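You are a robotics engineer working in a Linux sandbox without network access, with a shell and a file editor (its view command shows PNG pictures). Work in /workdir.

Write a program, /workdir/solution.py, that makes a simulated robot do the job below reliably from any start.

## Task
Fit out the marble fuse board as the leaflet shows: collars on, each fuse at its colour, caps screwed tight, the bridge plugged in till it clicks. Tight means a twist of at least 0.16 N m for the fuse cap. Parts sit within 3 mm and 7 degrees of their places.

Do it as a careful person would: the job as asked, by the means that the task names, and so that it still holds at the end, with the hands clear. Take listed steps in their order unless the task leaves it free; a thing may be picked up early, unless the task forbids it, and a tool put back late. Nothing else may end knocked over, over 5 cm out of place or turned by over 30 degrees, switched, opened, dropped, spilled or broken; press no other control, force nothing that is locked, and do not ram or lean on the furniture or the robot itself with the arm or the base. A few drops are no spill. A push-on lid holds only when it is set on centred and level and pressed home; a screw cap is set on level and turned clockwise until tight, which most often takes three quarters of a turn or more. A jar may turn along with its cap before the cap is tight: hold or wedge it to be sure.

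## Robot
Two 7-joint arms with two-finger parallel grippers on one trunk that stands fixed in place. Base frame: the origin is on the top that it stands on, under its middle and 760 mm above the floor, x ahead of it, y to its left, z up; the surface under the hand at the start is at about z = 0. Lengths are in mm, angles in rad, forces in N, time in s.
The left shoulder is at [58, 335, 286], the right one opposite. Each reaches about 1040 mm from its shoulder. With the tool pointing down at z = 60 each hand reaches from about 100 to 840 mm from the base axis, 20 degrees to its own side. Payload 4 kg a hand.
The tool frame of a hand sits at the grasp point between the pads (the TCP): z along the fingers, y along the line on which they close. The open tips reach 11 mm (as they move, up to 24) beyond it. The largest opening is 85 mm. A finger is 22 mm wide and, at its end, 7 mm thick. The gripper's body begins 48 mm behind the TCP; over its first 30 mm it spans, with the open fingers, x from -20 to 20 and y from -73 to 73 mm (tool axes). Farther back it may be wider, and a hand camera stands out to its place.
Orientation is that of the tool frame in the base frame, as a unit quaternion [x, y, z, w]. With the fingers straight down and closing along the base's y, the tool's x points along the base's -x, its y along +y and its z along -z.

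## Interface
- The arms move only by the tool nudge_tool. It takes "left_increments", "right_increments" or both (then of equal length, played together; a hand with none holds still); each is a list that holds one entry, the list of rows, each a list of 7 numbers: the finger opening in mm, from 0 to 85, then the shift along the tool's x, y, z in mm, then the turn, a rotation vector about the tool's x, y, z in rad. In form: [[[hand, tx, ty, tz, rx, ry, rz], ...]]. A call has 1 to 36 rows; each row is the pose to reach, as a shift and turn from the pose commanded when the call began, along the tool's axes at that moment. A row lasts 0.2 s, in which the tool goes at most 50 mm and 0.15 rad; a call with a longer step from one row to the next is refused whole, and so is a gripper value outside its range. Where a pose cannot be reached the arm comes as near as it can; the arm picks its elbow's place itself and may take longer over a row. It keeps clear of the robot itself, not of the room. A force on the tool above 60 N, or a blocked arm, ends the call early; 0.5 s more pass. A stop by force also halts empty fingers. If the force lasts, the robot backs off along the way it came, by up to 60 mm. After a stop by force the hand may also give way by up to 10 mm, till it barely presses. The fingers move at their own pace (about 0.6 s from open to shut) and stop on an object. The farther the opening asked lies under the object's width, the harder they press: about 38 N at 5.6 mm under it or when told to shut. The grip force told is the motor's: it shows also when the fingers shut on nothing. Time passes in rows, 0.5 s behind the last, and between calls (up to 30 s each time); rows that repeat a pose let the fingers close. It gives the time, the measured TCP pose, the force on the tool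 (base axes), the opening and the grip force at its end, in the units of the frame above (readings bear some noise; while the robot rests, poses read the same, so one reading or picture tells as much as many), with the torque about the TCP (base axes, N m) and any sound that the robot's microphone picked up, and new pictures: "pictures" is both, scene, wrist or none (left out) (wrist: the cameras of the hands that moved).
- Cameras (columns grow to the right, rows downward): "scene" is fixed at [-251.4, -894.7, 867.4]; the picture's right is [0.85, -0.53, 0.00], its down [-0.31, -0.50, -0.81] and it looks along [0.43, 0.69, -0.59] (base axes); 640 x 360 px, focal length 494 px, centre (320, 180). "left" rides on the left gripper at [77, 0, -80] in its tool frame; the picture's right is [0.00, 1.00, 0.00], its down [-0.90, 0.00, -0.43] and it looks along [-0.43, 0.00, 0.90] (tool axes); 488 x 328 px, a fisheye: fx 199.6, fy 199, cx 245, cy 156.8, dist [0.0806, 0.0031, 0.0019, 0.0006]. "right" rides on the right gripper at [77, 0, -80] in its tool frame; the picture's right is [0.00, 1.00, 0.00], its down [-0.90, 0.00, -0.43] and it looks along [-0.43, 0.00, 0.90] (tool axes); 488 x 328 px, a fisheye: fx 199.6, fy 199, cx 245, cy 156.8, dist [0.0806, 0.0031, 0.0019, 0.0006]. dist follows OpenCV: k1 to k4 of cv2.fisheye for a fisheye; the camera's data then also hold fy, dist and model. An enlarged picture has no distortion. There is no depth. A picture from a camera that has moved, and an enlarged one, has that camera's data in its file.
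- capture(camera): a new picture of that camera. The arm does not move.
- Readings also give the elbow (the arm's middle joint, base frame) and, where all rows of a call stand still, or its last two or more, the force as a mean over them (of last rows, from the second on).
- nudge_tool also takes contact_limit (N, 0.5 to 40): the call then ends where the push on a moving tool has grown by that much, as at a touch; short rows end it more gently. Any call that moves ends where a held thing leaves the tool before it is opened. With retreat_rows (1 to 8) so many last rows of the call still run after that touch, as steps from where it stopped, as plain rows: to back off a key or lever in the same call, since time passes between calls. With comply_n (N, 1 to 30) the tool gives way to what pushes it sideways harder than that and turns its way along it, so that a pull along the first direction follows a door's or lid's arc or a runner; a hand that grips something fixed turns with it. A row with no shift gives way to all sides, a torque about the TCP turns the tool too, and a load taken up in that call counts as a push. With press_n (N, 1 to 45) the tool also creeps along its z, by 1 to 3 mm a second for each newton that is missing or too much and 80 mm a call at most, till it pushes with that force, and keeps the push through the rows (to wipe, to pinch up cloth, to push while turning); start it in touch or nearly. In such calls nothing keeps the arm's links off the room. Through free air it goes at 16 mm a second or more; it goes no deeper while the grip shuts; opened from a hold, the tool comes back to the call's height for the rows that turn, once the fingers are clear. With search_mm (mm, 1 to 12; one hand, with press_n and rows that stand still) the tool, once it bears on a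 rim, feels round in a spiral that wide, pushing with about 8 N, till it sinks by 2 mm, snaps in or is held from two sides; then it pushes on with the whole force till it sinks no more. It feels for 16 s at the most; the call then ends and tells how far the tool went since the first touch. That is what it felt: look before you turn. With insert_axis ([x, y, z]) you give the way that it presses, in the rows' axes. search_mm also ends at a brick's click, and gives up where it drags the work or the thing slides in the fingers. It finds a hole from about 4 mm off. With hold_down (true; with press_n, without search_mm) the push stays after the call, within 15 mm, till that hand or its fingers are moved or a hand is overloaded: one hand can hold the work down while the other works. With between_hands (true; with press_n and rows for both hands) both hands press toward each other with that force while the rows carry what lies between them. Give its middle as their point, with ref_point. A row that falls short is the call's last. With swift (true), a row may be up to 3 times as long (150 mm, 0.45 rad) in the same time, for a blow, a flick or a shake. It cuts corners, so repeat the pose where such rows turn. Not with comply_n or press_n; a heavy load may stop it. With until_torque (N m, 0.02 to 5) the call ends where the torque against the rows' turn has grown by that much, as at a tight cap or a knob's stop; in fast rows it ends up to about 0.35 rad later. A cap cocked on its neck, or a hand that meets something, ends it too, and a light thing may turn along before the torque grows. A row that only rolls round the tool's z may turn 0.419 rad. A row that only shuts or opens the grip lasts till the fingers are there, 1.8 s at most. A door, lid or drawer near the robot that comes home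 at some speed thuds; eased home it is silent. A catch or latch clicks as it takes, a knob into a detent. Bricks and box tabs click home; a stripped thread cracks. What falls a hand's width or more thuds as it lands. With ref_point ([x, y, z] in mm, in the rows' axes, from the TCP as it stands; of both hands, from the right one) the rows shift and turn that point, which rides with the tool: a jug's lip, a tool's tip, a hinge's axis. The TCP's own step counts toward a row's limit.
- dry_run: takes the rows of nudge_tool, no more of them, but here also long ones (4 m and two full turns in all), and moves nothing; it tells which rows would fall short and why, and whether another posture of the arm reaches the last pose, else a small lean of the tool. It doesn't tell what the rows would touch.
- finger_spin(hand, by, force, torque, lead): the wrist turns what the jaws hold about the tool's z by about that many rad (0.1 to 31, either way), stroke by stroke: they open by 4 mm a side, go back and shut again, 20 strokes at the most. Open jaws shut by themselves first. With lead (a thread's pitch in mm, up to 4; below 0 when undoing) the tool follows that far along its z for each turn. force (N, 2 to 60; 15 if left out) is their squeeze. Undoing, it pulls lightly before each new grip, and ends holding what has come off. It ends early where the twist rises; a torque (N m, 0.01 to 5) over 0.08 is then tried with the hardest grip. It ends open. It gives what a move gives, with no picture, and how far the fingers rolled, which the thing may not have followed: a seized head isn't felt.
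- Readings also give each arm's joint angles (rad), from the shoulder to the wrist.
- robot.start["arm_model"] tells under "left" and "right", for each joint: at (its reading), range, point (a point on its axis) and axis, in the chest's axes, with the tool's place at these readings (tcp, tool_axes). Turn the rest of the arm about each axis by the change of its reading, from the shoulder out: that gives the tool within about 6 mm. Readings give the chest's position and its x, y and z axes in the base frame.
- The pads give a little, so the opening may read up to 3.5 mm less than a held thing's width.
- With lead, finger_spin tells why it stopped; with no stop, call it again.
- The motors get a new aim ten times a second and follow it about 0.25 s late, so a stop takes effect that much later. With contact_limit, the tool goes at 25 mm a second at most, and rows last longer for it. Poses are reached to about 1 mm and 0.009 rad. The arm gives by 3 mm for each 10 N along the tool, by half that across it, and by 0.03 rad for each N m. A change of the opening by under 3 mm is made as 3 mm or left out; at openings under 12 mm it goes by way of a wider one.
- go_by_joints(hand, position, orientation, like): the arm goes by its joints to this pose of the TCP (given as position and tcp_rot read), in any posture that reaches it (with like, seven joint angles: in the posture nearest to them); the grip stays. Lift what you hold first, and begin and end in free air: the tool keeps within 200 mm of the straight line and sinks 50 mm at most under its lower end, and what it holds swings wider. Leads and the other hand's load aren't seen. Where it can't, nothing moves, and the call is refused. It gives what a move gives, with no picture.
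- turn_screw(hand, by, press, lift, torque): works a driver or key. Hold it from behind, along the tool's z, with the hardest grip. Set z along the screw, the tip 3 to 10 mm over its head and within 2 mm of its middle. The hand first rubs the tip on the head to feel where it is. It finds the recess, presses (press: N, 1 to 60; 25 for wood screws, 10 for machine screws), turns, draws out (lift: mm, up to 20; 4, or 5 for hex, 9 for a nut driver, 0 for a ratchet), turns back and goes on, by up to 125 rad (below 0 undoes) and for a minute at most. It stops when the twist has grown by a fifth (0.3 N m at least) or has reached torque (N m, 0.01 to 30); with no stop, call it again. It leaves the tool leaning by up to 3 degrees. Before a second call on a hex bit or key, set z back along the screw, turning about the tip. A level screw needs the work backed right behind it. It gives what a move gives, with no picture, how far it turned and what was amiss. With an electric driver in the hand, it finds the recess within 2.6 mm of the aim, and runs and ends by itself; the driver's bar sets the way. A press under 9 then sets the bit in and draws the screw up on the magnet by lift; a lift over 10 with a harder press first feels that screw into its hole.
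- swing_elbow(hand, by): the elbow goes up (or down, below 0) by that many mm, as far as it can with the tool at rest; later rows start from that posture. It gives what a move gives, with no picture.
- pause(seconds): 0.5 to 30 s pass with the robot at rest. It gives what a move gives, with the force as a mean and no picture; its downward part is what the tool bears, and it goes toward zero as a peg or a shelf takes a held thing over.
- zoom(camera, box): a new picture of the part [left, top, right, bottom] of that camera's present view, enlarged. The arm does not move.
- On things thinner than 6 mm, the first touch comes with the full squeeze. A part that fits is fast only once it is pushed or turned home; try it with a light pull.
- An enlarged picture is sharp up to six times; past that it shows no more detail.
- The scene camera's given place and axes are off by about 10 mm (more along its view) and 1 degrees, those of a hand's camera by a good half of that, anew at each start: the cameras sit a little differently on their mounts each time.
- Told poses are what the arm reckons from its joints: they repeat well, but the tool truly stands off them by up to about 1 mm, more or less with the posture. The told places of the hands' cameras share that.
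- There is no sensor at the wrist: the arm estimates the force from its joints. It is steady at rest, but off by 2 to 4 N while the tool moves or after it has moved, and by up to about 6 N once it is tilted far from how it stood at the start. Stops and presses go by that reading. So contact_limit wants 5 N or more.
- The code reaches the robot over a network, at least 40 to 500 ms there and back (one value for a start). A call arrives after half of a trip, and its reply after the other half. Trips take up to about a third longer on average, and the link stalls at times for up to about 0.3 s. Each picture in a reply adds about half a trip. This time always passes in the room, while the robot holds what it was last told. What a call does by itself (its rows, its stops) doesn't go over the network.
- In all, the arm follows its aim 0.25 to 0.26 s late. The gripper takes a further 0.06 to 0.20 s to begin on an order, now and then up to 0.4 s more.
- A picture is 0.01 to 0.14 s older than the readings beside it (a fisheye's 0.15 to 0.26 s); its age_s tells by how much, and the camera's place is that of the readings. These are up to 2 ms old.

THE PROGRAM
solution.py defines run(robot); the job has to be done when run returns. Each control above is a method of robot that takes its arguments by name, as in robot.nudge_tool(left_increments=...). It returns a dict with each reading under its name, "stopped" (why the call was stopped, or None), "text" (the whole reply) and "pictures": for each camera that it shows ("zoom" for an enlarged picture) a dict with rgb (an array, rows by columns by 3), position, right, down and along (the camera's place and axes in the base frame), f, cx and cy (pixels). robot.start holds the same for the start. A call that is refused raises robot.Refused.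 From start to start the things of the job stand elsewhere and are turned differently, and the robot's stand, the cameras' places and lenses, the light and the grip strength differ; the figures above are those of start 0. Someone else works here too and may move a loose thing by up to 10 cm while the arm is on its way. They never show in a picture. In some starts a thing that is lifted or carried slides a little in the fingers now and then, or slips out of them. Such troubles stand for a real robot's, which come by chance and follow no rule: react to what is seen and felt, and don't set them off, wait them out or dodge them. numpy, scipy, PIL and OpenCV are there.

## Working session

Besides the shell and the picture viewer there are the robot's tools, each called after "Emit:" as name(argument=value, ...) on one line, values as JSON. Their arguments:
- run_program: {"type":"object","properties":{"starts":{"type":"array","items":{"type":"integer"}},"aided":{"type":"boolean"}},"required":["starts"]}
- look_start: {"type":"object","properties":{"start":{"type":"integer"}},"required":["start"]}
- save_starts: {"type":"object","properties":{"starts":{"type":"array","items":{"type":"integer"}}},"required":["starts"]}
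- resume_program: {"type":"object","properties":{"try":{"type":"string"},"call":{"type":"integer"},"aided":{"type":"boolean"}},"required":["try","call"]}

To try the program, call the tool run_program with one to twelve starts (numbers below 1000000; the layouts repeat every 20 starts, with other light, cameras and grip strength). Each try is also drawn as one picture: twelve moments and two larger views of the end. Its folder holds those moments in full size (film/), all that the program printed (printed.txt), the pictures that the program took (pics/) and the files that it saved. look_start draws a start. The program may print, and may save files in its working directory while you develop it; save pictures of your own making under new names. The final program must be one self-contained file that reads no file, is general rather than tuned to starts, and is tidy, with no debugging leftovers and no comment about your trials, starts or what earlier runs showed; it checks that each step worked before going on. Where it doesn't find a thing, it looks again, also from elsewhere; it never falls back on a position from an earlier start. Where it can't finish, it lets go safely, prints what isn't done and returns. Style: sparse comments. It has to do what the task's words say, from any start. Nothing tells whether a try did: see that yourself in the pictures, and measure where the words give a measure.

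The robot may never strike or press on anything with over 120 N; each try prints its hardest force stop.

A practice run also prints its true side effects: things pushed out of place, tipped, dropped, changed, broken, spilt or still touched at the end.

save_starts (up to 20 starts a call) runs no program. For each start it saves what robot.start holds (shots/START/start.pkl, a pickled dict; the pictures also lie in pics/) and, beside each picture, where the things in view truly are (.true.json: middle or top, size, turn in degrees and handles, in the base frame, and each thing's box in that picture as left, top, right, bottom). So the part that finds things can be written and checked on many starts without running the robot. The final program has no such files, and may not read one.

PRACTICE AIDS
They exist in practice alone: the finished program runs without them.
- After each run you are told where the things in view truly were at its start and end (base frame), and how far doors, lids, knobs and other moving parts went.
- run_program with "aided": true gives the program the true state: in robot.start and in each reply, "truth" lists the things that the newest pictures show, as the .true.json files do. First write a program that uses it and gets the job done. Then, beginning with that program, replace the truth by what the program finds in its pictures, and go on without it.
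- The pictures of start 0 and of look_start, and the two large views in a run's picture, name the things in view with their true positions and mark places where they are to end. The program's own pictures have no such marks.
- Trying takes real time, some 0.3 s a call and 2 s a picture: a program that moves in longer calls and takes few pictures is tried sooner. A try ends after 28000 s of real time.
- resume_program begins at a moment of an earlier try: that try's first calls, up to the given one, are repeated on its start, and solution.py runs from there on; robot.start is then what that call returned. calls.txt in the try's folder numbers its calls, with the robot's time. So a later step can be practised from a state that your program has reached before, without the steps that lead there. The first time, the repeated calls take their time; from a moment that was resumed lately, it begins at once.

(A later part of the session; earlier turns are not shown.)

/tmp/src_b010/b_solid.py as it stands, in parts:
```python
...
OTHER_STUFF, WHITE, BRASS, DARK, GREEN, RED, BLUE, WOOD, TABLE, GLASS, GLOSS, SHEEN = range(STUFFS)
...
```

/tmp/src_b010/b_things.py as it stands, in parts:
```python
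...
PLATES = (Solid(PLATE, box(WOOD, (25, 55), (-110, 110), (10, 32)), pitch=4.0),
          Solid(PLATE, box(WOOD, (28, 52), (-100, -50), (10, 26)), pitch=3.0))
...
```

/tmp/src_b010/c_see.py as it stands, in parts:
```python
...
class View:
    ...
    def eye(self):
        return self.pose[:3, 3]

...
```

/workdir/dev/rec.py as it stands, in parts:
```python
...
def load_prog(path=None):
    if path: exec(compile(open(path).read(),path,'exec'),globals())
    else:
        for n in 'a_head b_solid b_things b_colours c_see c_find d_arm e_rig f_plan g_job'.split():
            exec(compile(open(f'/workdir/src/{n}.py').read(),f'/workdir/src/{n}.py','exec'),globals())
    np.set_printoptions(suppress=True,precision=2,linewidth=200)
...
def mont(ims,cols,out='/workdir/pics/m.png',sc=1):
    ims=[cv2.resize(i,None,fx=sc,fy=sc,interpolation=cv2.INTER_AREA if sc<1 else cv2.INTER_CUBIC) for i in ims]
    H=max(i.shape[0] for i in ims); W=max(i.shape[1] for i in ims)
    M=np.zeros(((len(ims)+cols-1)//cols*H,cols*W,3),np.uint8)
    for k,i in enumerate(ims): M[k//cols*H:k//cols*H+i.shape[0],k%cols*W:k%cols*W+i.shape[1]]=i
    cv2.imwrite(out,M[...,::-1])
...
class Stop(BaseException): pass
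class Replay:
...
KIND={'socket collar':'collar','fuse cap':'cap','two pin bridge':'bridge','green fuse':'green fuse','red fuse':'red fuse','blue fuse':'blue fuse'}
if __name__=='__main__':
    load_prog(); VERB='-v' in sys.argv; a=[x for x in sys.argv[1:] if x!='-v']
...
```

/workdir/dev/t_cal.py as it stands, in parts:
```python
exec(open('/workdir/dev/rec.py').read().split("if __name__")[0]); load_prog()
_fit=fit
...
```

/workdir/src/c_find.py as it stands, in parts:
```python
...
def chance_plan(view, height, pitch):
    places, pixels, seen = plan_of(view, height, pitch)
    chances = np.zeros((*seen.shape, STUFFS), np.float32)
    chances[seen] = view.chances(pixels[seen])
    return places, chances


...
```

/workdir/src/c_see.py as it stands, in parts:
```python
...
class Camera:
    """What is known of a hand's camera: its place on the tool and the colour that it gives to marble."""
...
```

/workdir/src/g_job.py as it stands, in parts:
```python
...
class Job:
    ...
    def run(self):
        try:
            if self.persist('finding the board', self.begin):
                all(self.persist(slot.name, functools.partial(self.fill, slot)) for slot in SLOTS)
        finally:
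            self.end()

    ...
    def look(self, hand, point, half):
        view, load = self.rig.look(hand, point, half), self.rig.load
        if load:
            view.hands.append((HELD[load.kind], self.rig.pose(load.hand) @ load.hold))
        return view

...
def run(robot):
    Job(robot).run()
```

View /workdir/pics/m.png

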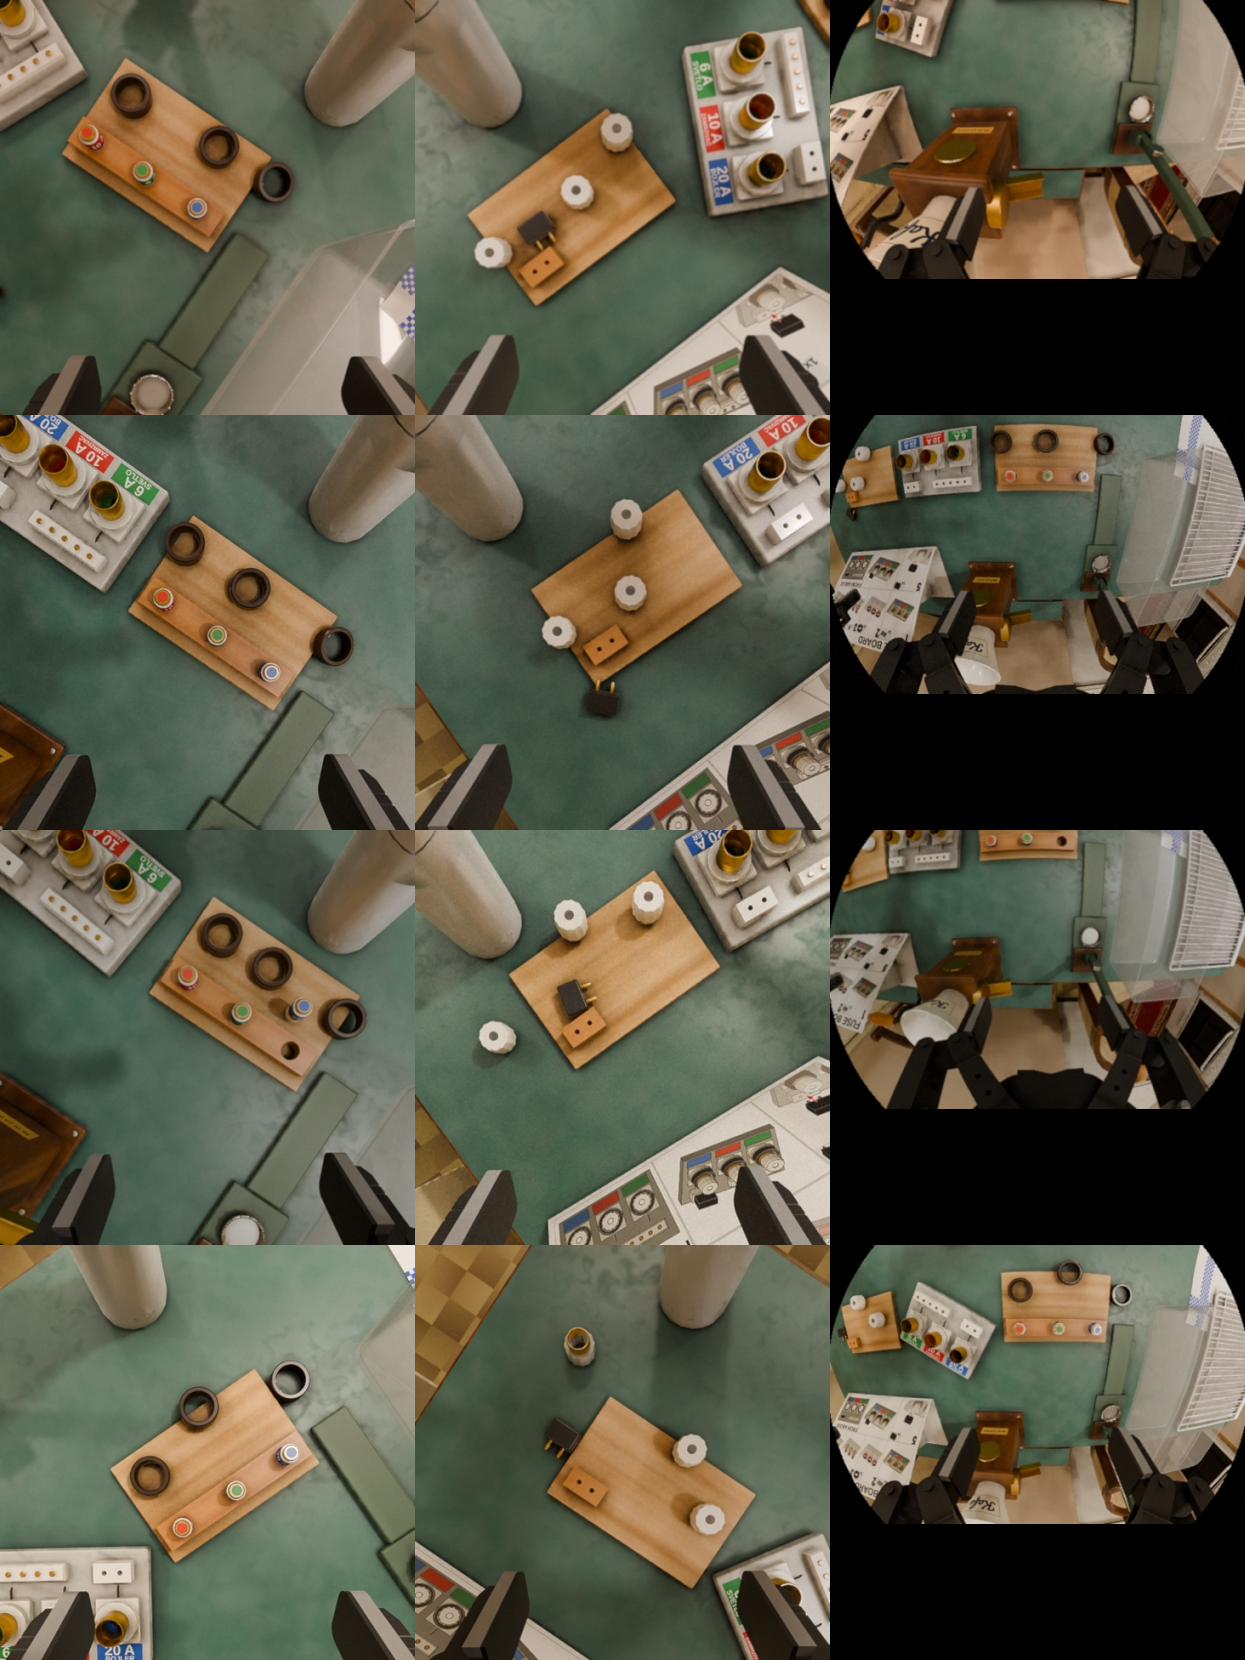

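```bash
cd /workdir && cat > /tmp/d5.py <<'E'
exec(open('/workdir/dev/rec.py').read().split("if __name__")[0]); load_prog('/workdir/runs/010_start102/program.py')
import json
ims=[]; allv={}
for n in '100 101 103 104 107 109 112 113 115 118 119'.split():
    RB=Replay(n,200); j=Job(RB); j.end=lambda:None; V=[]; look=j.rig.look
    def l(h,p,half):
        v=look(h,p,half); V.append((half,v)); return v
    j.rig.look=l; j.fill=lambda *a:(_ for _ in ()).throw(Stop())
    try: j.run()
    except Stop: pass
    rack=[p for s,p in j.scene.plates if s is PLATES[0]][0]
    allv[n]=([v for h,v in V if h>=140],j.scene.things(),rack)
pickle.dump(allv,open('/tmp/allv.pkl','wb'))
E
python3 /tmp/d5.py; cat > /tmp/d6.py <<'E'
exec(open('/workdir/dev/rec.py').read().split("if __name__")[0]); load_prog()
Camera(np.eye(4)); ims=[]
for n,(V,things,rack) in pickle.load(open('/tmp/allv.pkl','rb')).items():
    best=0
    for v in V:
        places,ch=chance_plan(v,0,5); best=np.maximum(best,ndimage.uniform_filter(ch[...,TABLE],3))
    im=np.stack([best>.5,best>.8,best>.93],-1).astype(np.uint8)*200; im=cv2.resize(im,None,fx=2,fy=2,interpolation=cv2.INTER_NEAREST)
    x0,y0=rack[:2,3]; px=lambda x,y:(int((y+720)/2.5),int((x-20)/2.5))
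    for a,b,c,d in((-35,216,365,416),(30,113,375,203),(270,-294,410,-154)): cv2.rectangle(im,px(x0+a,y0+b),px(x0+c,y0+d),(0,120,255),1)
    cv2.putText(im,n,(5,20),0,.6,(0,255,0),2); ims.append(im)
mont(ims,2)
E
python3 /tmp/d6.py
```

```text
finding the board: the board does not look as it should
```

View /workdir/pics/m.png

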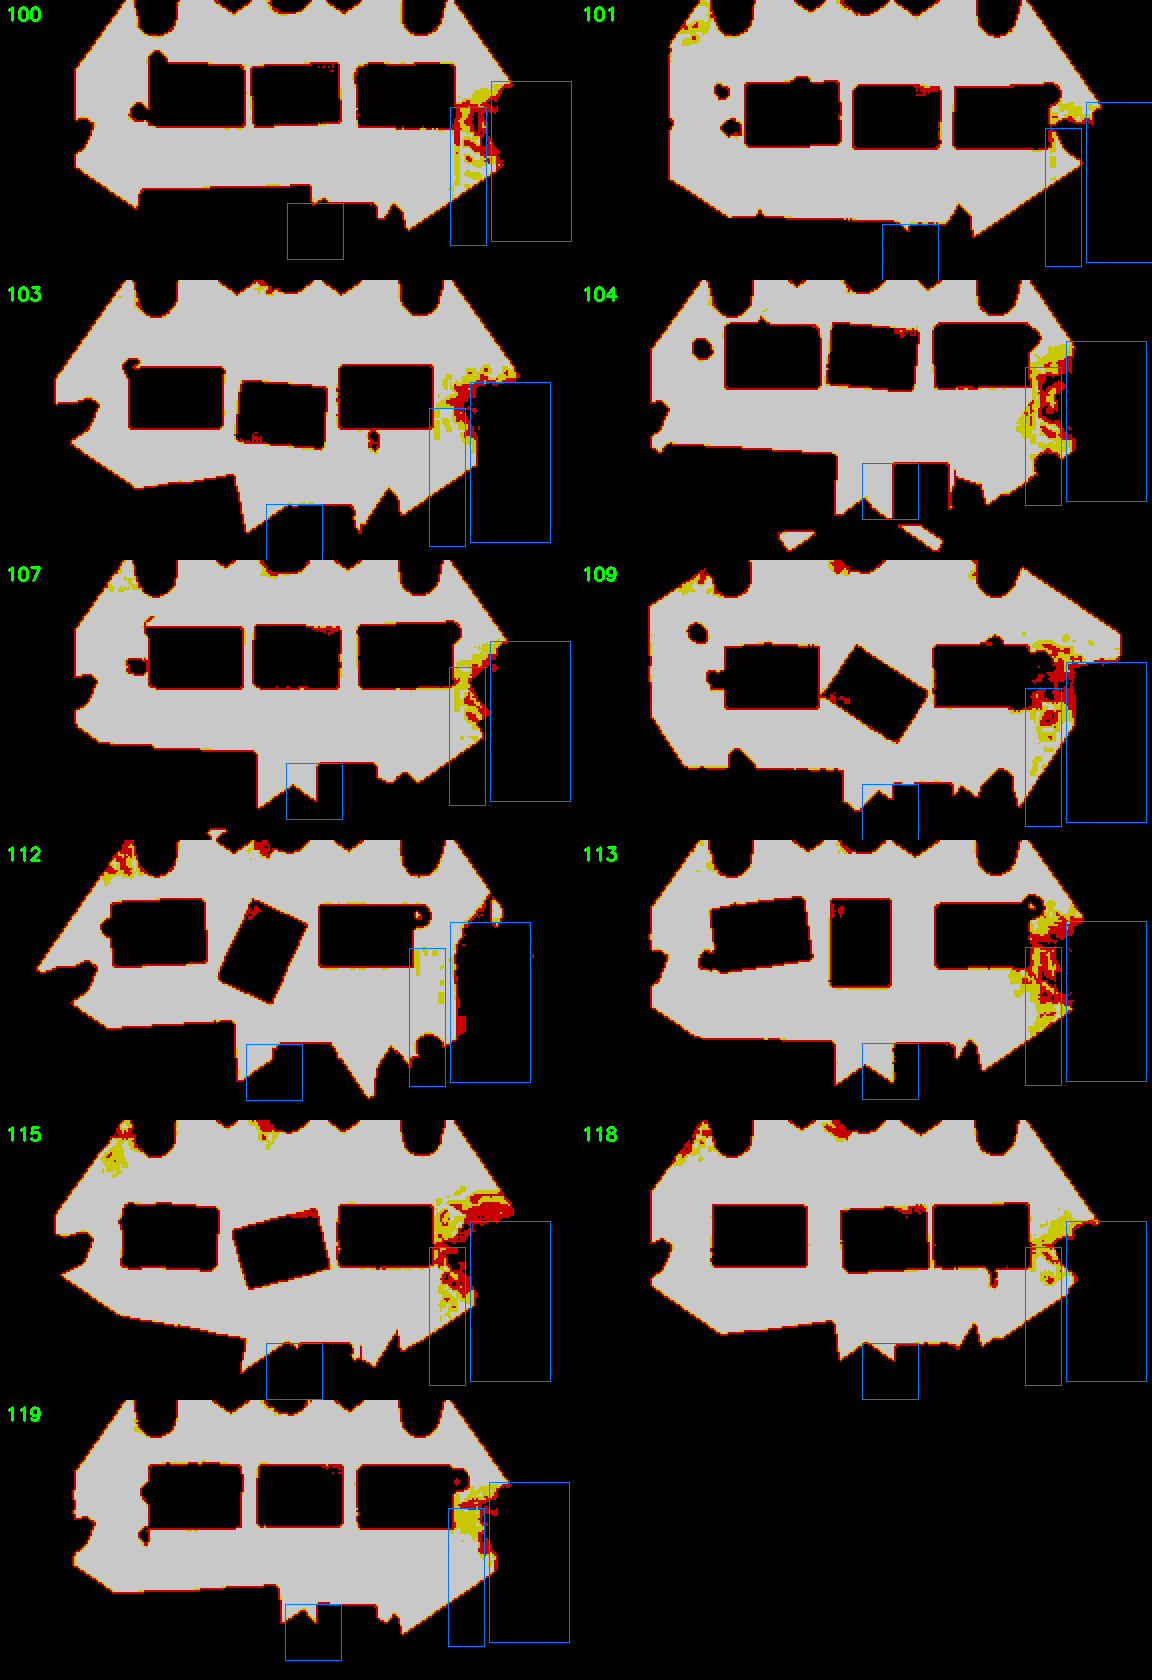

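```bash
cd /workdir && python3 dev/rec.py 119 0 400 "spin|screw" | head -60; python3 dev/rec.py 100 0 400 "press|home" ; python3 dev/rec.py 119 0 400 "press|home"; for n in 101 102 103 112 113 115 118; do echo $n; python3 dev/rec.py $n 0 500 "press|home|snap"; done
```

```text
154 190.9 nudge travel<go<screw                        r n4 [244  98 142] w50 F[-1  3  0] Tz-0.10 sw-0.48 
156 192.1 nudge screw                                  r n2 [243  98 125] w50 F[-2  3  2] Tz0.00 sw-0.48 
157 193.9 nudge feel<screw                             r n4 [244  98  97] w50 F[1 3 2] Tz0.00 sw-0.49 
158 196.8 nudge roll<screw                             r n9 [244  98  97] w38 F[0 1 4] Tz0.07 sw0.70 
159 200.9 nudge roll<screw                             r n8 [243  98  96] w38 F[-1  3  3] Tz0.13 sw0.82 
160 202.6 swing mind_elbow<roll<screw                  r n0 [243  98  96] w38 F[-1  3  4] Tz0.04 sw0.44 
161 205.2 nudge roll<screw                             r n8 [243  98  95] w47 F[-1  1  0] Tz-0.02 sw-0.52 
162 208.2 nudge roll<screw                             r n8 [243  98  95] w47 F[-1  2  3] Tz-0.04 sw-1.02 
163 210.2 swing mind_elbow<roll<screw                  r n0 [242  98  95] w47 F[0 2 0] Tz0.13 sw-0.44 
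164 213.2 nudge roll<screw                             r n8 [243  98  94] w37 F[-1  0  1] Tz0.17 sw0.53 
165 215.8 nudge roll<screw                             r n7 [243  98  93] w37 F[-1  1  0] Tz0.01 sw0.83 
166 217.5 swing mind_elbow<roll<screw                  r n0 [243  98  93] w37 F[-1  1  1] Tz0.06 sw0.45 
167 220.2 nudge roll<screw                             r n8 [243  98  92] w47 F[-1  2  0] Tz0.05 sw-0.52 
168 222.6 nudge roll<screw                             r n7 [243  98  93] w47 F[ 0  2 -1] Tz-0.05 sw-1.23 
169 225.0 swing mind_elbow<roll<screw                  r n0 [243  98  93] w47 F[0 3 1] Tz-0.03 sw-0.43 
170 227.7 nudge roll<screw                             r n8 [243  98  92] w37 F[0 1 1] Tz-0.06 sw0.54 
171 230.8 nudge roll<screw                             r n7 [244  98  91] w37 F[-2  3 -1] Tz0.00 sw0.83 
172 232.6 swing mind_elbow<roll<screw                  r n0 [244  98  91] w37 F[-2  2  0] Tz-0.03 sw0.41 
173 235.2 nudge roll<screw                             r n8 [244  98  91] w47 F[-2  1 -1] Tz-0.04 sw-0.55 
174 237.6 nudge roll<screw                             r n7 [242  98  90] w47 F[-1  2  1] Tz0.00 sw-1.29 
175 240.1 swing mind_elbow<roll<screw                  r n0 [243  98  90] w47 F[2 2 0] Tz-0.05 sw-0.42 
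176 243.8 nudge roll<screw                             r n8 [243  98  90] w38 F[3 2 1] Tz0.02 sw0.53 
177 246.5 nudge roll<screw                             r n7 [243  98  89] w38 F[ 1  2 -1] Tz-0.02 sw0.82 
178 248.1 swing mind_elbow<roll<screw                  r n0 [243  98  89] w38 F[ 0  2 -1] Tz0.05 sw0.44 
179 250.3 nudge roll<screw                             r n6 [243  98  89] w47 F[ 0  3 -1] Tz0.05 sw-0.13 
180 253.0 nudge roll<screw                             r n9 [243  98  88] w37 F[0 2 1] Tz-0.04 sw0.83 
181 254.7 swing mind_elbow<roll<screw                  r n0 [243  98  88] w37 F[-1  3  1] Tz-0.11 sw0.45 
182 257.1 nudge roll<screw                             r n5 [244  98  88] w37 F[-1  2  1] Tz-0.08 sw0.83 
183 285.6 finge screw                                  r n0 [243  98  88] w55 F[0 2 1] Tz-0.02 sw-0.06 fingers rolled: 0.716 | strokes: 2 | stopped: the twist at the wrist rose to the torque asked for
184 286.6 nudge rise<screw                             r n2 [244  98 117] w55 F[ 0  2 -1] Tz-0.02 sw-0.06 
202 307.5 nudge travel<go<screw                        r n9 [242  30 143] w47 F[ 0  3 -1] Tz0.03 sw-0.23 
204 308.7 nudge screw                                  r n2 [242  30 125] w47 F[-1  0  2] Tz-0.05 sw-0.23 
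205 310.5 nudge feel<screw                             r n4 [242  30  97] w47 F[1 3 1] Tz0.03 sw-0.23 
206 313.5 nudge roll<screw                             r n8 [242  30  96] w38 F[1 3 2] Tz-0.01 sw0.65 
207 316.4 nudge roll<screw                             r n7 [242  30  95] w38 F[3 2 1] Tz0.04 sw0.83 
208 318.2 swing mind_elbow<roll<screw                  r n0 [242  30  95] w38 F[3 2 0] Tz-0.02 sw0.41 
209 320.8 nudge roll<screw                             r n8 [242  30  95] w47 F[-1  1 -1] Tz0.00 sw-0.43 
210 323.7 nudge roll<screw                             r n8 [242  30  95] w47 F[-2  2  0] Tz0.01 sw-1.16 
211 325.9 swing mind_elbow<roll<screw                  r n0 [242  30  95] w47 F[0 2 0] Tz0.01 sw-0.42 
212 329.1 nudge roll<screw                             r n8 [242  30  94] w37 F[1 3 1] Tz-0.05 sw0.39 
213 331.5 nudge roll<screw                             r n7 [242  30  93] w37 F[4 3 1] Tz0.12 sw0.80 
214 333.1 swing mind_elbow<roll<screw                  r n0 [242  30  93] w37 F[3 4 2] Tz0.06 sw0.44 
215 335.8 nudge roll<screw                             r n8 [242  30  93] w47 F[-2  2  0] Tz0.00 sw-0.38 
216 338.0 nudge roll<screw                             r n7 [242  29  93] w47 F[2 1 1] Tz0.03 sw-1.09 
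217 340.2 swing mind_elbow<roll<screw                  r n0 [241  30  93] w47 F[0 3 0] Tz-0.02 sw-0.42 
218 343.5 nudge roll<screw                             r n8 [243  31  92] w38 F[1 5 1] Tz-0.04 sw0.39 
219 347.0 nudge roll<screw                             r n7 [243  30  91] w38 F[2 3 2] Tz0.03 sw0.83 
220 348.7 swing mind_elbow<roll<screw                  r n0 [243  30  91] w38 F[3 4 2] Tz0.00 sw0.42 
221 351.4 nudge roll<screw                             r n8 [242  30  91] w47 F[0 3 0] Tz-0.01 sw-0.39 
222 353.6 nudge roll<screw                             r n7 [242  30  90] w47 F[0 2 0] Tz0.03 sw-1.12 
223 355.8 swing mind_elbow<roll<screw                  r n0 [242  30  91] w47 F[-1  3  0] Tz-0.02 sw-0.44 
224 358.9 nudge roll<screw                             r n8 [242  30  90] w38 F[1 3 0] Tz-0.11 sw0.37 
225 361.3 nudge roll<screw                             r n7 [242  30  89] w38 F[1 3 2] Tz-0.05 sw0.79 
226 364.0 nudge roll<screw                             r n8 [242  30  90] w47 F[0 2 0] Tz0.03 sw-0.15 
227 366.4 nudge roll<screw                             r n7 [242  30  89] w38 F[1 3 1] Tz-0.12 sw0.34 
228 369.3 nudge roll<screw                             r n7 [242  31  88] w38 F[2 3 0] Tz0.06 sw0.83 
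229 371.0 swing mind_elbow<roll<screw                  r n0 [242  30  88] w38 F[1 3 0] Tz0.04 sw0.43 
230 372.9 nudge roll<screw                             r n6 [242  30  87] w38 F[0 5 2] Tz0.07 sw0.81 
231 401.1 finge screw                                  r n0 [242  30  87] w56 F[ 1  2 -1] Tz0.07 sw0.21 fingers rolled: 1.257 | strokes: 3 | stopped: the twist at the wrist rose to the torque asked for
232 402.0 nudge rise<screw                             r n2 [242  29 116] w56 F[-1  2 -1] Tz-0.05 sw0.20 
296 567.4 nudge press<insert                           l n5 [306 -48  73] w18 F[ 0 -1 11] Tz0.03 sw0.21 the left tool went since the first touch: [-2.0, -0.7, 0.0]
297 584.2 nudge press<insert                           l n5 [306 -48  73] w18 F[4 0 9] Tz-0.06 sw0.21 the left tool went since the first touch: [-0.1, 0.5, 0.1]
300 588.4 nudge travel<go<press_home<insert            l n6 [309 -46 134] w0 F[ 0 -2  1] Tz-0.05 sw0.31 
301 591.1 nudge feel<press_home<insert                 l n6 [308 -46  91] w0 F[1 0 0] Tz0.12 sw0.31 stopped in row 6 (left hand): the force on the tool changed by as much as was asked; the commanded pose now li
302 592.7 nudge press<press_home<insert                l n5 [309 -47  90] w0 F[-4 11 46] Tz0.15 sw0.31 heard: snap
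303 593.9 nudge rise<press_home<insert                 l n3 [309 -47 113] w40 F[ 1 -2  1] Tz-0.13 sw0.31 
316 582.9 nudge press<insert                           l n5 [304 -36  73] w18 F[0 1 4] Tz0.28 sw0.82 the left tool went since the first touch: [-1.1, -0.4, -10.4] | stopped in row 5 (left hand): it sank and bears again, or is held from two sides; the commanded pose is now th
317 599.8 nudge press<insert                           l n5 [303 -36  72] w18 F[ 1  4 11] Tz0.36 sw0.79 the left tool went since the first touch: [-0.6, -0.3, -0.3]
320 603.8 nudge travel<go<press_home<insert            l n3 [303 -38 134] w0 F[-1 -1  1] Tz0.29 sw0.79 
321 606.5 nudge feel<press_home<insert                 l n6 [303 -38  92] w0 F[-1  0  2] Tz0.54 sw0.79 stopped in row 6 (left hand): the force on the tool changed by as much as was asked; the commanded pose now li
322 608.2 nudge press<press_home<insert                l n5 [303 -38  91] w0 F[-4 12 45] Tz0.59 sw0.78 heard: snap
323 609.4 nudge rise<press_home<insert                 l n3 [303 -37 116] w40 F[0 1 1] Tz0.37 sw0.78 
101
373 690.5 nudge press<insert                           l n5 [359  15  71] w18 F[1 0 0] Tz0.23 sw0.79 the left tool went since the first touch: [-0.2, 0.4, -1.2] | heard: snap | stopped in row 5 (left hand): it sank and bears again, or is held from two sides; the commanded pose is now th
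102
170 250.2 nudge press<insert                           l n5 [269 -45  88] w22 F[ 0 -2  9] Tz-0.15 sw0.43 the left tool went since the first touch: [-13.1, -1.2, -1.1]
443 840.2 nudge press<insert                           l n5 [252 101  79] w18 F[ 0 -1  0] Tz-0.08 sw0.10 the left tool went since the first touch: [-1.4, 2.2, -14.1] | heard: snap | stopped in row 5 (left hand): it sank and bears again, or is held from two sides; the commanded pose is now th
103
325 641.6 nudge press<insert                           r n5 [313  52  67] w40 F[-2  0 -2] Tz0.12 sw-0.46 the right tool went since the first touch: [-4.0, -1.5, -3.9] | heard: snap | stopped in row 5 (right hand): it sank and bears again, or is held from two sides; the commanded pose is now t
326 659.0 nudge press<insert                           r n5 [307  49  66] w40 F[4 3 9] Tz-0.72 sw-0.48 the right tool went since the first touch: [-5.2, -3.2, -0.7]
112
313 580.2 nudge press<insert                           l n5 [369 -48  73] w18 F[ 1  7 11] Tz-0.15 sw0.08 the left tool went since the first touch: [-1.1, 0.2, -0.1]
314 588.9 nudge press<insert                           l n5 [370 -48  72] w18 F[-2 -1  0] Tz0.02 sw0.09 the left tool went since the first touch: [0.7, 0.8, -1.1] | heard: snap | stopped in row 5 (left hand): it sank and bears again, or is held from two sides; the commanded pose is now th
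113
305 624.1 nudge press<insert                           l n5 [341  39  72] w18 F[-1  7  9] Tz0.00 sw0.10 the left tool went since the first touch: [-1.3, 0.4, 0.0]
306 632.7 nudge press<insert                           l n5 [342  40  70] w18 F[-1 -1  1] Tz-0.04 sw0.10 the left tool went since the first touch: [0.6, 0.2, -1.6] | heard: snap | stopped in row 5 (left hand): it sank and bears again, or is held from two sides; the commanded pose is now th
115
287 546.9 nudge press<insert                           r n5 [407 -79  70] w18 F[ 1  0 -1] Tz0.26 sw-0.17 the right tool went since the first touch: [1.5, -5.5, -14.4] | heard: snap | stopped in row 5 (right hand): it sank and bears again, or is held from two sides; the commanded pose is now t
118
310 607.1 nudge press<insert                           r n5 [368 -24  70] w18 F[ 0 -2  2] Tz0.00 sw-0.31 the right tool went since the first touch: [0.0, -1.5, -1.6] | heard: snap | stopped in row 5 (right hand): it sank and bears again, or is held from two sides; the commanded pose is now tException ignored on flushing sys.stdout:
BrokenPipeError: [Errno 32] Broken pipe
```

```bash
cd /workdir && grep -n "finger_spin" -r runs/009_start*/calls.txt | cut -c1-260; grep -n -i "spin\|rolled\|stroke" runs/009_start*/printed.txt | cut -c1-330 | head -40; for n in 100 101 102 103 104 107 109 112 113 115 118 119; do python3 dev/rec.py $n 0 500 "finge screw" | cut -c1-15,55-200; done
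```

```text
runs/009_start15/calls.txt:98:98 146.6 s finger_spin
runs/009_start15/calls.txt:114:114 166.2 s finger_spin
runs/009_start15/calls.txt:130:130 208.4 s finger_spin
runs/009_start35/calls.txt:104:104 163.3 s finger_spin
runs/009_start35/calls.txt:106:106 204.7 s finger_spin
runs/009_start35/calls.txt:129:129 290.8 s finger_spin
runs/009_start35/calls.txt:131:131 342.5 s finger_spin
runs/009_start35/calls.txt:154:154 429.4 s finger_spin
runs/009_start35/calls.txt:156:156 481.7 s finger_spin
runs/009_start55/calls.txt:98:98 149.8 s finger_spin
runs/009_start55/calls.txt:115:115 188.9 s finger_spin
runs/009_start55/calls.txt:132:132 263.2 s finger_spin
runs/009_start55/calls.txt:134:134 315.1 s finger_spin
runs/009_start55/calls.txt:136:136 376.7 s finger_spin
172 279.9 finge r n0 [239  84  85] w55 F[ 0 -2  3] Tz-0.06 sw0.15 fingers rolled: 2.129 | strokes: 3 | stopped: the twist at the wrist rose to the torque asked f
220 393.8 finge r n0 [242  16  86] w55 F[ 0 -2  1] Tz0.04 sw-0.09 fingers rolled: 1.71 | strokes: 3 | stopped: the twist at the wrist rose to the torque asked fo
267 506.6 finge r n0 [245 -51  86] w54 F[ 1 -1  1] Tz-0.12 sw0.23 fingers rolled: 1.239 | strokes: 3 | stopped: the twist at the wrist rose to the torque asked f
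214 337.8 finge r n0 [297 148  86] w54 F[0 0 0] Tz-0.09 sw0.55 fingers rolled: 1.623 | strokes: 3 | stopped: the twist at the wrist rose to the torque asked for
264 458.9 finge r n0 [296  80  86] w56 F[1 1 0] Tz-0.08 sw0.39 fingers rolled: 1.361 | strokes: 3 | stopped: the twist at the wrist rose to the torque asked for
340 629.2 finge l n0 [295  12  87] w55 F[ 0  0 -2] Tz0.13 sw0.77 fingers rolled: 1.815 | strokes: 3 | stopped: the twist at the wrist rose to the torque asked fo
251 406.3 finge r n0 [273 -46  86] w56 F[0 2 0] Tz0.09 sw0.06 fingers rolled: 2.251 | strokes: 4 | stopped: the twist at the wrist rose to the torque asked for
298 520.1 finge r n0 [288  21  87] w56 F[-1  1 -1] Tz0.02 sw0.52 fingers rolled: 2.269 | strokes: 3 | stopped: the twist at the wrist rose to the torque asked fo
371 716.1 finge l n0 [312  86  86] w57 F[ 1  0 -1] Tz-0.32 sw0.38 fingers rolled: 2.723 | strokes: 3 | stopped: the twist at the wrist rose to the torque asked f
192 336.5 finge r n0 [359 -85  86] w56 F[-1  0  0] Tz0.17 sw0.08 fingers rolled: 1.1 | strokes: 3 | stopped: the twist at the wrist rose to the torque asked for
257 482.6 finge r n0 [365 -18  87] w56 F[-1 -1  0] Tz0.17 sw-0.04 fingers rolled: 1.222 | strokes: 3 | stopped: the twist at the wrist rose to the torque asked f
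305 603.4 finge r n0 [372  50  87] w56 F[-1 -1  0] Tz0.11 sw0.58 fingers rolled: 0.75 | strokes: 3 | stopped: the twist at the wrist rose to the torque asked for
176 286.6 finge r n0 [204  89  87] w56 F[ 1  1 -2] Tz0.04 sw0.02 fingers rolled: 1.693 | strokes: 3 | stopped: the twist at the wrist rose to the torque asked fo
220 400.1 finge r n0 [197  22  87] w56 F[1 1 0] Tz-0.01 sw0.13 fingers rolled: 1.257 | strokes: 3 | stopped: the twist at the wrist rose to the torque asked for
262 506.5 finge r n0 [190 -45  86] w56 F[ 1  0 -1] Tz-0.04 sw0.20 fingers rolled: 1.257 | strokes: 3 | stopped: the twist at the wrist rose to the torque asked f
183 290.9 finge r n0 [248  89  87] w55 F[ 1  1 -1] Tz0.22 sw-0.06 fingers rolled: 0.716 | strokes: 2 | stopped: the twist at the wrist rose to the torque asked f
230 404.1 finge r n0 [246  21  86] w55 F[0 0 1] Tz0.19 sw0.11 fingers rolled: 0.716 | strokes: 2 | stopped: the twist at the wrist rose to the torque asked for
274 513.3 finge r n0 [243 -47  87] w56 F[0 0 2] Tz0.11 sw0.04 fingers rolled: 0.716 | strokes: 2 | stopped: the twist at the wrist rose to the torque asked for
198 337.2 finge r n0 [328 -36  86] w56 F[ 1  0 -2] Tz-0.19 sw0.01 fingers rolled: 2.251 | strokes: 4 | stopped: the twist at the wrist rose to the torque asked f
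248 453.3 finge r n0 [365  21  86] w56 F[-1  1  0] Tz0.06 sw0.51 fingers rolled: 0.75 | strokes: 3 | stopped: the twist at the wrist rose to the torque asked for
312 610.6 finge l n0 [403  78  87] w56 F[ 1 -1  0] Tz0.08 sw0.66 fingers rolled: 2.042 | strokes: 3 | stopped: the twist at the wrist rose to the torque asked fo
187 291.5 finge r n0 [227 -53  86] w55 F[-2  0  1] Tz0.02 sw0.03 fingers rolled: 1.78 | strokes: 4 | stopped: the twist at the wrist rose to the torque asked for
234 402.8 finge r n0 [288 -80  86] w56 F[ 0 -1  0] Tz-0.06 sw0.02 fingers rolled: 1.693 | strokes: 3 | stopped: the twist at the wrist rose to the torque asked f
283 517.0 finge r n0 [ 349 -108   87] w56 F[-1 -1  0] Tz-0.12 sw0.57 fingers rolled: 0.925 | strokes: 3 | stopped: the twist at the wrist rose to the torque aske
179 314.6 finge r n0 [208 -24  86] w56 F[ 2 -1 -1] Tz0.05 sw0.04 fingers rolled: 2.059 | strokes: 3 | stopped: the twist at the wrist rose to the torque asked fo
226 436.0 finge r n0 [276 -25  87] w56 F[ 1 -1  0] Tz0.11 sw0.11 fingers rolled: 1.047 | strokes: 3 | stopped: the twist at the wrist rose to the torque asked fo
275 557.3 finge r n0 [344 -26  87] w55 F[ 2  0 -1] Tz0.05 sw0.26 fingers rolled: 1.082 | strokes: 3 | stopped: the twist at the wrist rose to the torque asked fo
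175 280.8 finge r n0 [311  45  86] w57 F[1 0 0] Tz0.30 sw0.36 fingers rolled: 1.641 | strokes: 3 | stopped: the twist at the wrist rose to the torque asked for
221 394.4 finge r n0 [327 -21  87] w56 F[ 0 -1  0] Tz0.00 sw0.58 fingers rolled: 0.75 | strokes: 3 | stopped: the twist at the wrist rose to the torque asked for
271 513.5 finge r n0 [344 -87  87] w56 F[2 0 0] Tz0.02 sw0.33 fingers rolled: 1.047 | strokes: 3 | stopped: the twist at the wrist rose to the torque asked for
195 335.2 finge r n0 [298 115  87] w56 F[2 0 1] Tz0.04 sw0.44 fingers rolled: 1.257 | strokes: 3 | stopped: the twist at the wrist rose to the torque asked for
247 460.9 finge r n0 [301  48  86] w55 F[ 1 -2  1] Tz0.04 sw0.20 fingers rolled: 0.716 | strokes: 2 | stopped: the twist at the wrist rose to the torque asked fo
294 578.5 finge r n0 [304 -20  86] w56 F[ 1 -2  0] Tz0.09 sw0.32 fingers rolled: 1.536 | strokes: 3 | stopped: the twist at the wrist rose to the torque asked fo
183 285.6 finge r n0 [243  98  88] w55 F[0 2 1] Tz-0.02 sw-0.06 fingers rolled: 0.716 | strokes: 2 | stopped: the twist at the wrist rose to the torque asked for
231 401.1 finge r n0 [242  30  87] w56 F[ 1  2 -1] Tz0.07 sw0.21 fingers rolled: 1.257 | strokes: 3 | stopped: the twist at the wrist rose to the torque asked fo
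281 516.8 finge r n0 [241 -38  87] w57 F[ 0  2 -1] Tz0.01 sw-0.18 fingers rolled: 1.1 | strokes: 3 | stopped: the twist at the wrist rose to the torque asked for
```

```bash
cd /workdir && tail -n 28 runs/009_start35/printed.txt | cut -c1-400; echo; tail -n 22 runs/009_start55/printed.txt | cut -c1-400; grep -n "finger_spin" -B8 -A8 runs/009_start35/solution.py | tail -60
```

```text
309-                g.last = robot.nudge_tool(right_increments=[[[0, 0, 0, 0, 0, 0, 0.2 * j] for j in range(1, 11)]], press_n=5, until_torque=0.25)
310-                print('  turn', g.pose(h)[:3, 3], g.q(h)[6], g.last['right_force'], g.last['right_torque'], g.last['t'], g.last['stopped'])
311-                show(g.shot(h, np.array([*S[:2], 70]), 75, 'turn cap'), S)
312-                if g.last['stopped']: break
313-                grip(g, h, 50); line(g, h, g.pose(h) @ turn(-2 * Z)); grip(g, h, 0)
314-        else:
315-            for k in range(3):
316-                t0 = g.last['t']
317:                g.last = robot.finger_spin(hand=h, by=12, force=[25, 25, 40][n], torque=[0.25, 0.35, 0.5][n], lead=[2, 3, 2][n])
318-                print('  spin', g.pose(h)[:3, 3], g.q(h)[6], g.last['right_force'], g.last['right_torque'], g.last['right_width'], round(g.last['t'] - t0, 1), g.last['stopped'])
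319-                text = [l for l in g.last['text'].split('\n') if not l.startswith(('left_', 'right_', 'chest', 't:'))]
320-                print('     TEXT', text, [k for k in g.last if k not in robot.start])
321-                g.grip[h] = 50
322-                show(g.shot(h, np.array([*S[:2], 70]), 75, 'turn cap'), S)
323-                if g.last['stopped'] or 'twist' in ' '.join(text): break
324-        leave(h, S, 52, 'cap')
325-    t = [t for k, t in th.items() if k[0] == 'two pin bridge'][0]
```

```bash
cd /workdir && ls -la runs/009_start35 | head -20; wc runs/009_start*/printed.txt; grep -rn "rolled" runs/00*/ --include=*.txt | head; sed -n 95,160p runs/009_start35/calls.txt | tr '\n' ';' | cut -c1-1500; ls /tmp/*.txt /tmp/*.log 2>/dev/null
```

```text
total 40404
drwxr-xr-x  4 agent agent    4096 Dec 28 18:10 .
drwxr-xr-x 34 agent agent    4096 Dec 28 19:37 ..
-rw-r--r--  1 agent agent    3749 Jan  1  1970 calls.txt
drwxr-xr-x  2 agent agent    4096 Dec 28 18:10 film
-rw-r--r--  1 agent agent 1638954 Jan  1  1970 film.png
-rw-r--r--  1 agent agent   33829 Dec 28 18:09 log.txt
drwxr-xr-x  2 agent agent    4096 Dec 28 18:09 pics
-rw-r--r--  1 agent agent       0 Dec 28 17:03 printed.txt
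-rw-r--r--  1 agent agent  717756 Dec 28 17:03 shot001.pkl
-rw-r--r--  1 agent agent  717747 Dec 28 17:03 shot002.pkl
-rw-r--r--  1 agent agent  717747 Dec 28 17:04 shot003.pkl
-rw-r--r--  1 agent agent  717749 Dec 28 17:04 shot004.pkl
-rw-r--r--  1 agent agent  717754 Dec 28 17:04 shot005.pkl
-rw-r--r--  1 agent agent  717623 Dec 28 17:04 shot006.pkl
-rw-r--r--  1 agent agent  717623 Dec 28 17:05 shot007.pkl
-rw-r--r--  1 agent agent  717625 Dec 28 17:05 shot008.pkl
-rw-r--r--  1 agent agent  717754 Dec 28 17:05 shot009.pkl
-rw-r--r--  1 agent agent  717623 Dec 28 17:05 shot010.pkl
-rw-r--r--  1 agent agent  717623 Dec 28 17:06 shot011.pkl
0 0 0 runs/009_start15/printed.txt
0 0 0 runs/009_start35/printed.txt
0 0 0 runs/009_start55/printed.txt
0 0 0 runs/009_start75/printed.txt
0 0 0 total
runs/009_start15/log.txt:136:     TEXT ['stops so far: 3, the hardest at 78 N', 'fingers rolled: 5.411', 'strokes: 2', 'stopped: the grip shut on nothing'] ['left_mean force', 'right_mean force', 'stops so far', 'fingers rolled', 'strokes']
runs/009_start15/log.txt:157:     TEXT ['stops so far: 3, the hardest at 78 N', 'fingers rolled: 0.0', 'strokes: 0', 'stopped: the jaws are shut, and hold nothing'] ['left_mean force', 'right_mean force', 'stops so far', 'fingers rolled', 'strokes']
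runs/009_start15/log.txt:182:     TEXT ['stops so far: 3, the hardest at 78 N', 'fingers rolled: 5.411', 'strokes: 2', 'stopped: the grip shut on nothing'] ['left_mean force', 'right_mean force', 'stops so far', 'fingers rolled', 'strokes']
runs/009_start35/log.txt:165:     TEXT ['fingers rolled: 12.008', 'strokes: 5'] ['left_mean force', 'right_mean force', 'fingers rolled', 'strokes']
runs/009_start35/log.txt:170:     TEXT ['fingers rolled: 6.667', 'strokes: 5', 'stopped: the twist at the wrist rose to the torque asked for'] ['left_mean force', 'right_mean force', 'fingers rolled', 'strokes']
runs/009_start35/log.txt:212:     TEXT ['fingers rolled: 12.008', 'strokes: 5'] ['left_mean force', 'right_mean force', 'fingers rolled', 'strokes']
runs/009_start35/log.txt:217:     TEXT ['fingers rolled: 6.859', 'strokes: 5', 'stopped: the twist at the wrist rose to the torque asked for'] ['left_mean force', 'right_mean force', 'fingers rolled', 'strokes']
runs/009_start35/log.txt:259:     TEXT ['fingers rolled: 12.008', 'strokes: 5'] ['left_mean force', 'right_mean force', 'fingers rolled', 'strokes']
runs/009_start35/log.txt:264:     TEXT ['fingers rolled: 6.807', 'strokes: 5', 'stopped: the twist at the wrist rose to the torque asked for'] ['left_mean force', 'right_mean force', 'fingers rolled', 'strokes']
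runs/009_start55/log.txt:134:     TEXT ['stops so far: 3, the hardest at 86 N', 'fingers rolled: 5.411', 'strokes: 2', 'stopped: the grip shut on nothing'] ['left_mean force', 'right_mean force', 'stops so far', 'fingers rolled', 'strokes']
95 104.5 s zoom;96 106.7 s nudge_tool;97 106.8 s zoom;98 107.8 s nudge_tool;99 109.0 s nudge_tool;100 109.0 s zoom;101 110.2 s nudge_tool;102 111.8 s nudge_tool;103 113.3 s nudge_tool;104 163.3 s finger_spin;105 163.3 s zoom;106 204.7 s finger_spin;107 204.7 s zoom;108 206.1 s nudge_tool;109 207.2 s nudge_tool;110 207.3 s zoom;111 212.0 s nudge_tool;112 213.3 s nudge_tool;113 213.4 s zoom;114 214.4 s nudge_tool;115 215.4 s nudge_tool;116 217.0 s nudge_tool;117 218.3 s nudge_tool;118 220.5 s nudge_tool;119 221.3 s nudge_tool;120 221.3 s zoom;121 223.5 s nudge_tool;122 223.6 s zoom;123 224.6 s nudge_tool;124 225.7 s nudge_tool;125 225.8 s zoom;126 228.0 s nudge_tool;127 229.6 s nudge_tool;128 231.0 s nudge_tool;129 290.8 s finger_spin;130 290.8 s zoom;131 342.5 s finger_spin;132 342.6 s zoom;133 343.9 s nudge_tool;134 345.2 s nudge_tool;135 345.3 s zoom;136 349.9 s nudge_tool;137 350.9 s nudge_tool;138 350.9 s zoom;139 352.1 s nudge_tool;140 353.1 s nudge_tool;141 354.6 s nudge_tool;142 355.7 s nudge_tool;143 357.9 s nudge_tool;144 358.7 s nudge_tool;145 358.8 s zoom;146 360.9 s nudge_tool;147 361.0 s zoom;148 362.0 s nudge_tool;149 363.3 s nudge_tool;150 363.4 s zoom;151 365.2 s nudge_tool;152 366.8 s nudge_tool;153 368.5 s nudge_tool;154 429.4 s finger_spin;155 429.5 s zoom;156 481.7 s finger_spin;157 481.8 s zoom;158 483.1 s nudge_tool;159 484.2 s nudge_tool;160 484.3 s zoom;
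/tmp/m1.txt
/tmp/m2.txt
/tmp/m_all.txt
```

```bash
cd /workdir && sed -n 155,270p runs/009_start35/log.txt | grep -v "^ *truth\|^  *two pin\|socket collar" | cut -c1-260 | grep -i "spin\|TEXT\|fuse cap\|board" | head -50
```

```text
     TEXT ["right joints allow a turn about the tool's z of: [6.109, -1.745]"]
     TEXT ["right joints allow a turn about the tool's z of: [6.283, -1.92]"]
     TEXT ["right joints allow a turn about the tool's z of: [6.283, -1.92]"]
  spin [310.9  44.1  93.8] -0.401 [0.1, -0.2, -2.0] [-0.01, 0.01, -0.01] 56.8 50.0 None
     TEXT ['fingers rolled: 12.008', 'strokes: 5'] ['left_mean force', 'right_mean force', 'fingers rolled', 'strokes']
  spin [311.8  44.4  90.6] -0.761 [-0.6, -0.9, -0.4] [0.12, -0.14, -0.12] 55.9 41.4 the twist at the wrist rose to the torque asked for
     TEXT ['fingers rolled: 6.667', 'strokes: 5', 'stopped: the twist at the wrist rose to the torque asked for'] ['left_mean force', 'right_mean force', 'fingers rolled', 'strokes']
     TEXT ["right joints allow a turn about the tool's z of: [3.142, -4.887]"]
     TEXT ["right joints allow a turn about the tool's z of: [1.745, -6.283]"]
     TEXT ["right joints allow a turn about the tool's z of: [1.745, -6.283]"]
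     TEXT ["right joints allow a turn about the tool's z of: [1.92, -6.283]"]
     TEXT ["right joints allow a turn about the tool's z of: [1.047, -6.283]"]
     TEXT ["right joints allow a turn about the tool's z of: [1.047, -6.283]", "stopped in row 5 (right hand): the force on the tool changed by as much as was asked; the commanded pose now lies on the row's line, as far along as the tool got"]
     TEXT ["right joints allow a turn about the tool's z of: [0.873, -6.283]"]
     TEXT ["right joints allow a turn about the tool's z of: [0.175, -6.283]"]
     TEXT ["right joints allow a turn about the tool's z of: [0.175, -6.283]"]
  spin [327.6 -21.9  94.4] -2.758 [-0.2, -0.9, 0.0] [0.11, 0.04, -0.07] 56.4 59.8 None
     TEXT ['fingers rolled: 12.008', 'strokes: 5'] ['left_mean force', 'right_mean force', 'fingers rolled', 'strokes']
  spin [327.4 -21.7  90.4] -0.871 [-0.4, -1.2, 0.1] [0.09, -0.07, -0.19] 55.9 51.7 the twist at the wrist rose to the torque asked for
     TEXT ['fingers rolled: 6.859', 'strokes: 5', 'stopped: the twist at the wrist rose to the torque asked for'] ['left_mean force', 'right_mean force', 'fingers rolled', 'strokes']
     TEXT ["right joints allow a turn about the tool's z of: [3.142, -5.236]"]
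     TEXT ["right joints allow a turn about the tool's z of: [1.92, -6.283]"]
     TEXT ["right joints allow a turn about the tool's z of: [1.92, -6.283]"]
     TEXT ["right joints allow a turn about the tool's z of: [2.094, -6.283]"]
     TEXT ["right joints allow a turn about the tool's z of: [0.873, -6.283]"]
     TEXT ["right joints allow a turn about the tool's z of: [0.873, -6.283]", "stopped in row 5 (right hand): the force on the tool changed by as much as was asked; the commanded pose now lies on the row's line, as far along as the tool got"]
     TEXT ["right joints allow a turn about the tool's z of: [0.873, -6.283]"]
     TEXT ["right joints allow a turn about the tool's z of: [0.524, -6.283]"]
     TEXT ["right joints allow a turn about the tool's z of: [0.349, -6.283]"]
  spin [344.3 -87.3  93.6] -2.616 [-0.8, 0.3, 0.1] [0.0, -0.11, 0.08] 55.9 60.9 None
     TEXT ['fingers rolled: 12.008', 'strokes: 5'] ['left_mean force', 'right_mean force', 'fingers rolled', 'strokes']
  spin [344.5 -87.9  89.4] -0.661 [0.5, -0.5, 0.1] [0.05, 0.12, 0.04] 55.3 52.3 the twist at the wrist rose to the torque asked for
     TEXT ['fingers rolled: 6.807', 'strokes: 5', 'stopped: the twist at the wrist rose to the torque asked for'] ['left_mean force', 'right_mean force', 'fingers rolled', 'strokes']
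     TEXT ["right joints allow a turn about the tool's z of: [3.665, -5.061]"]
```

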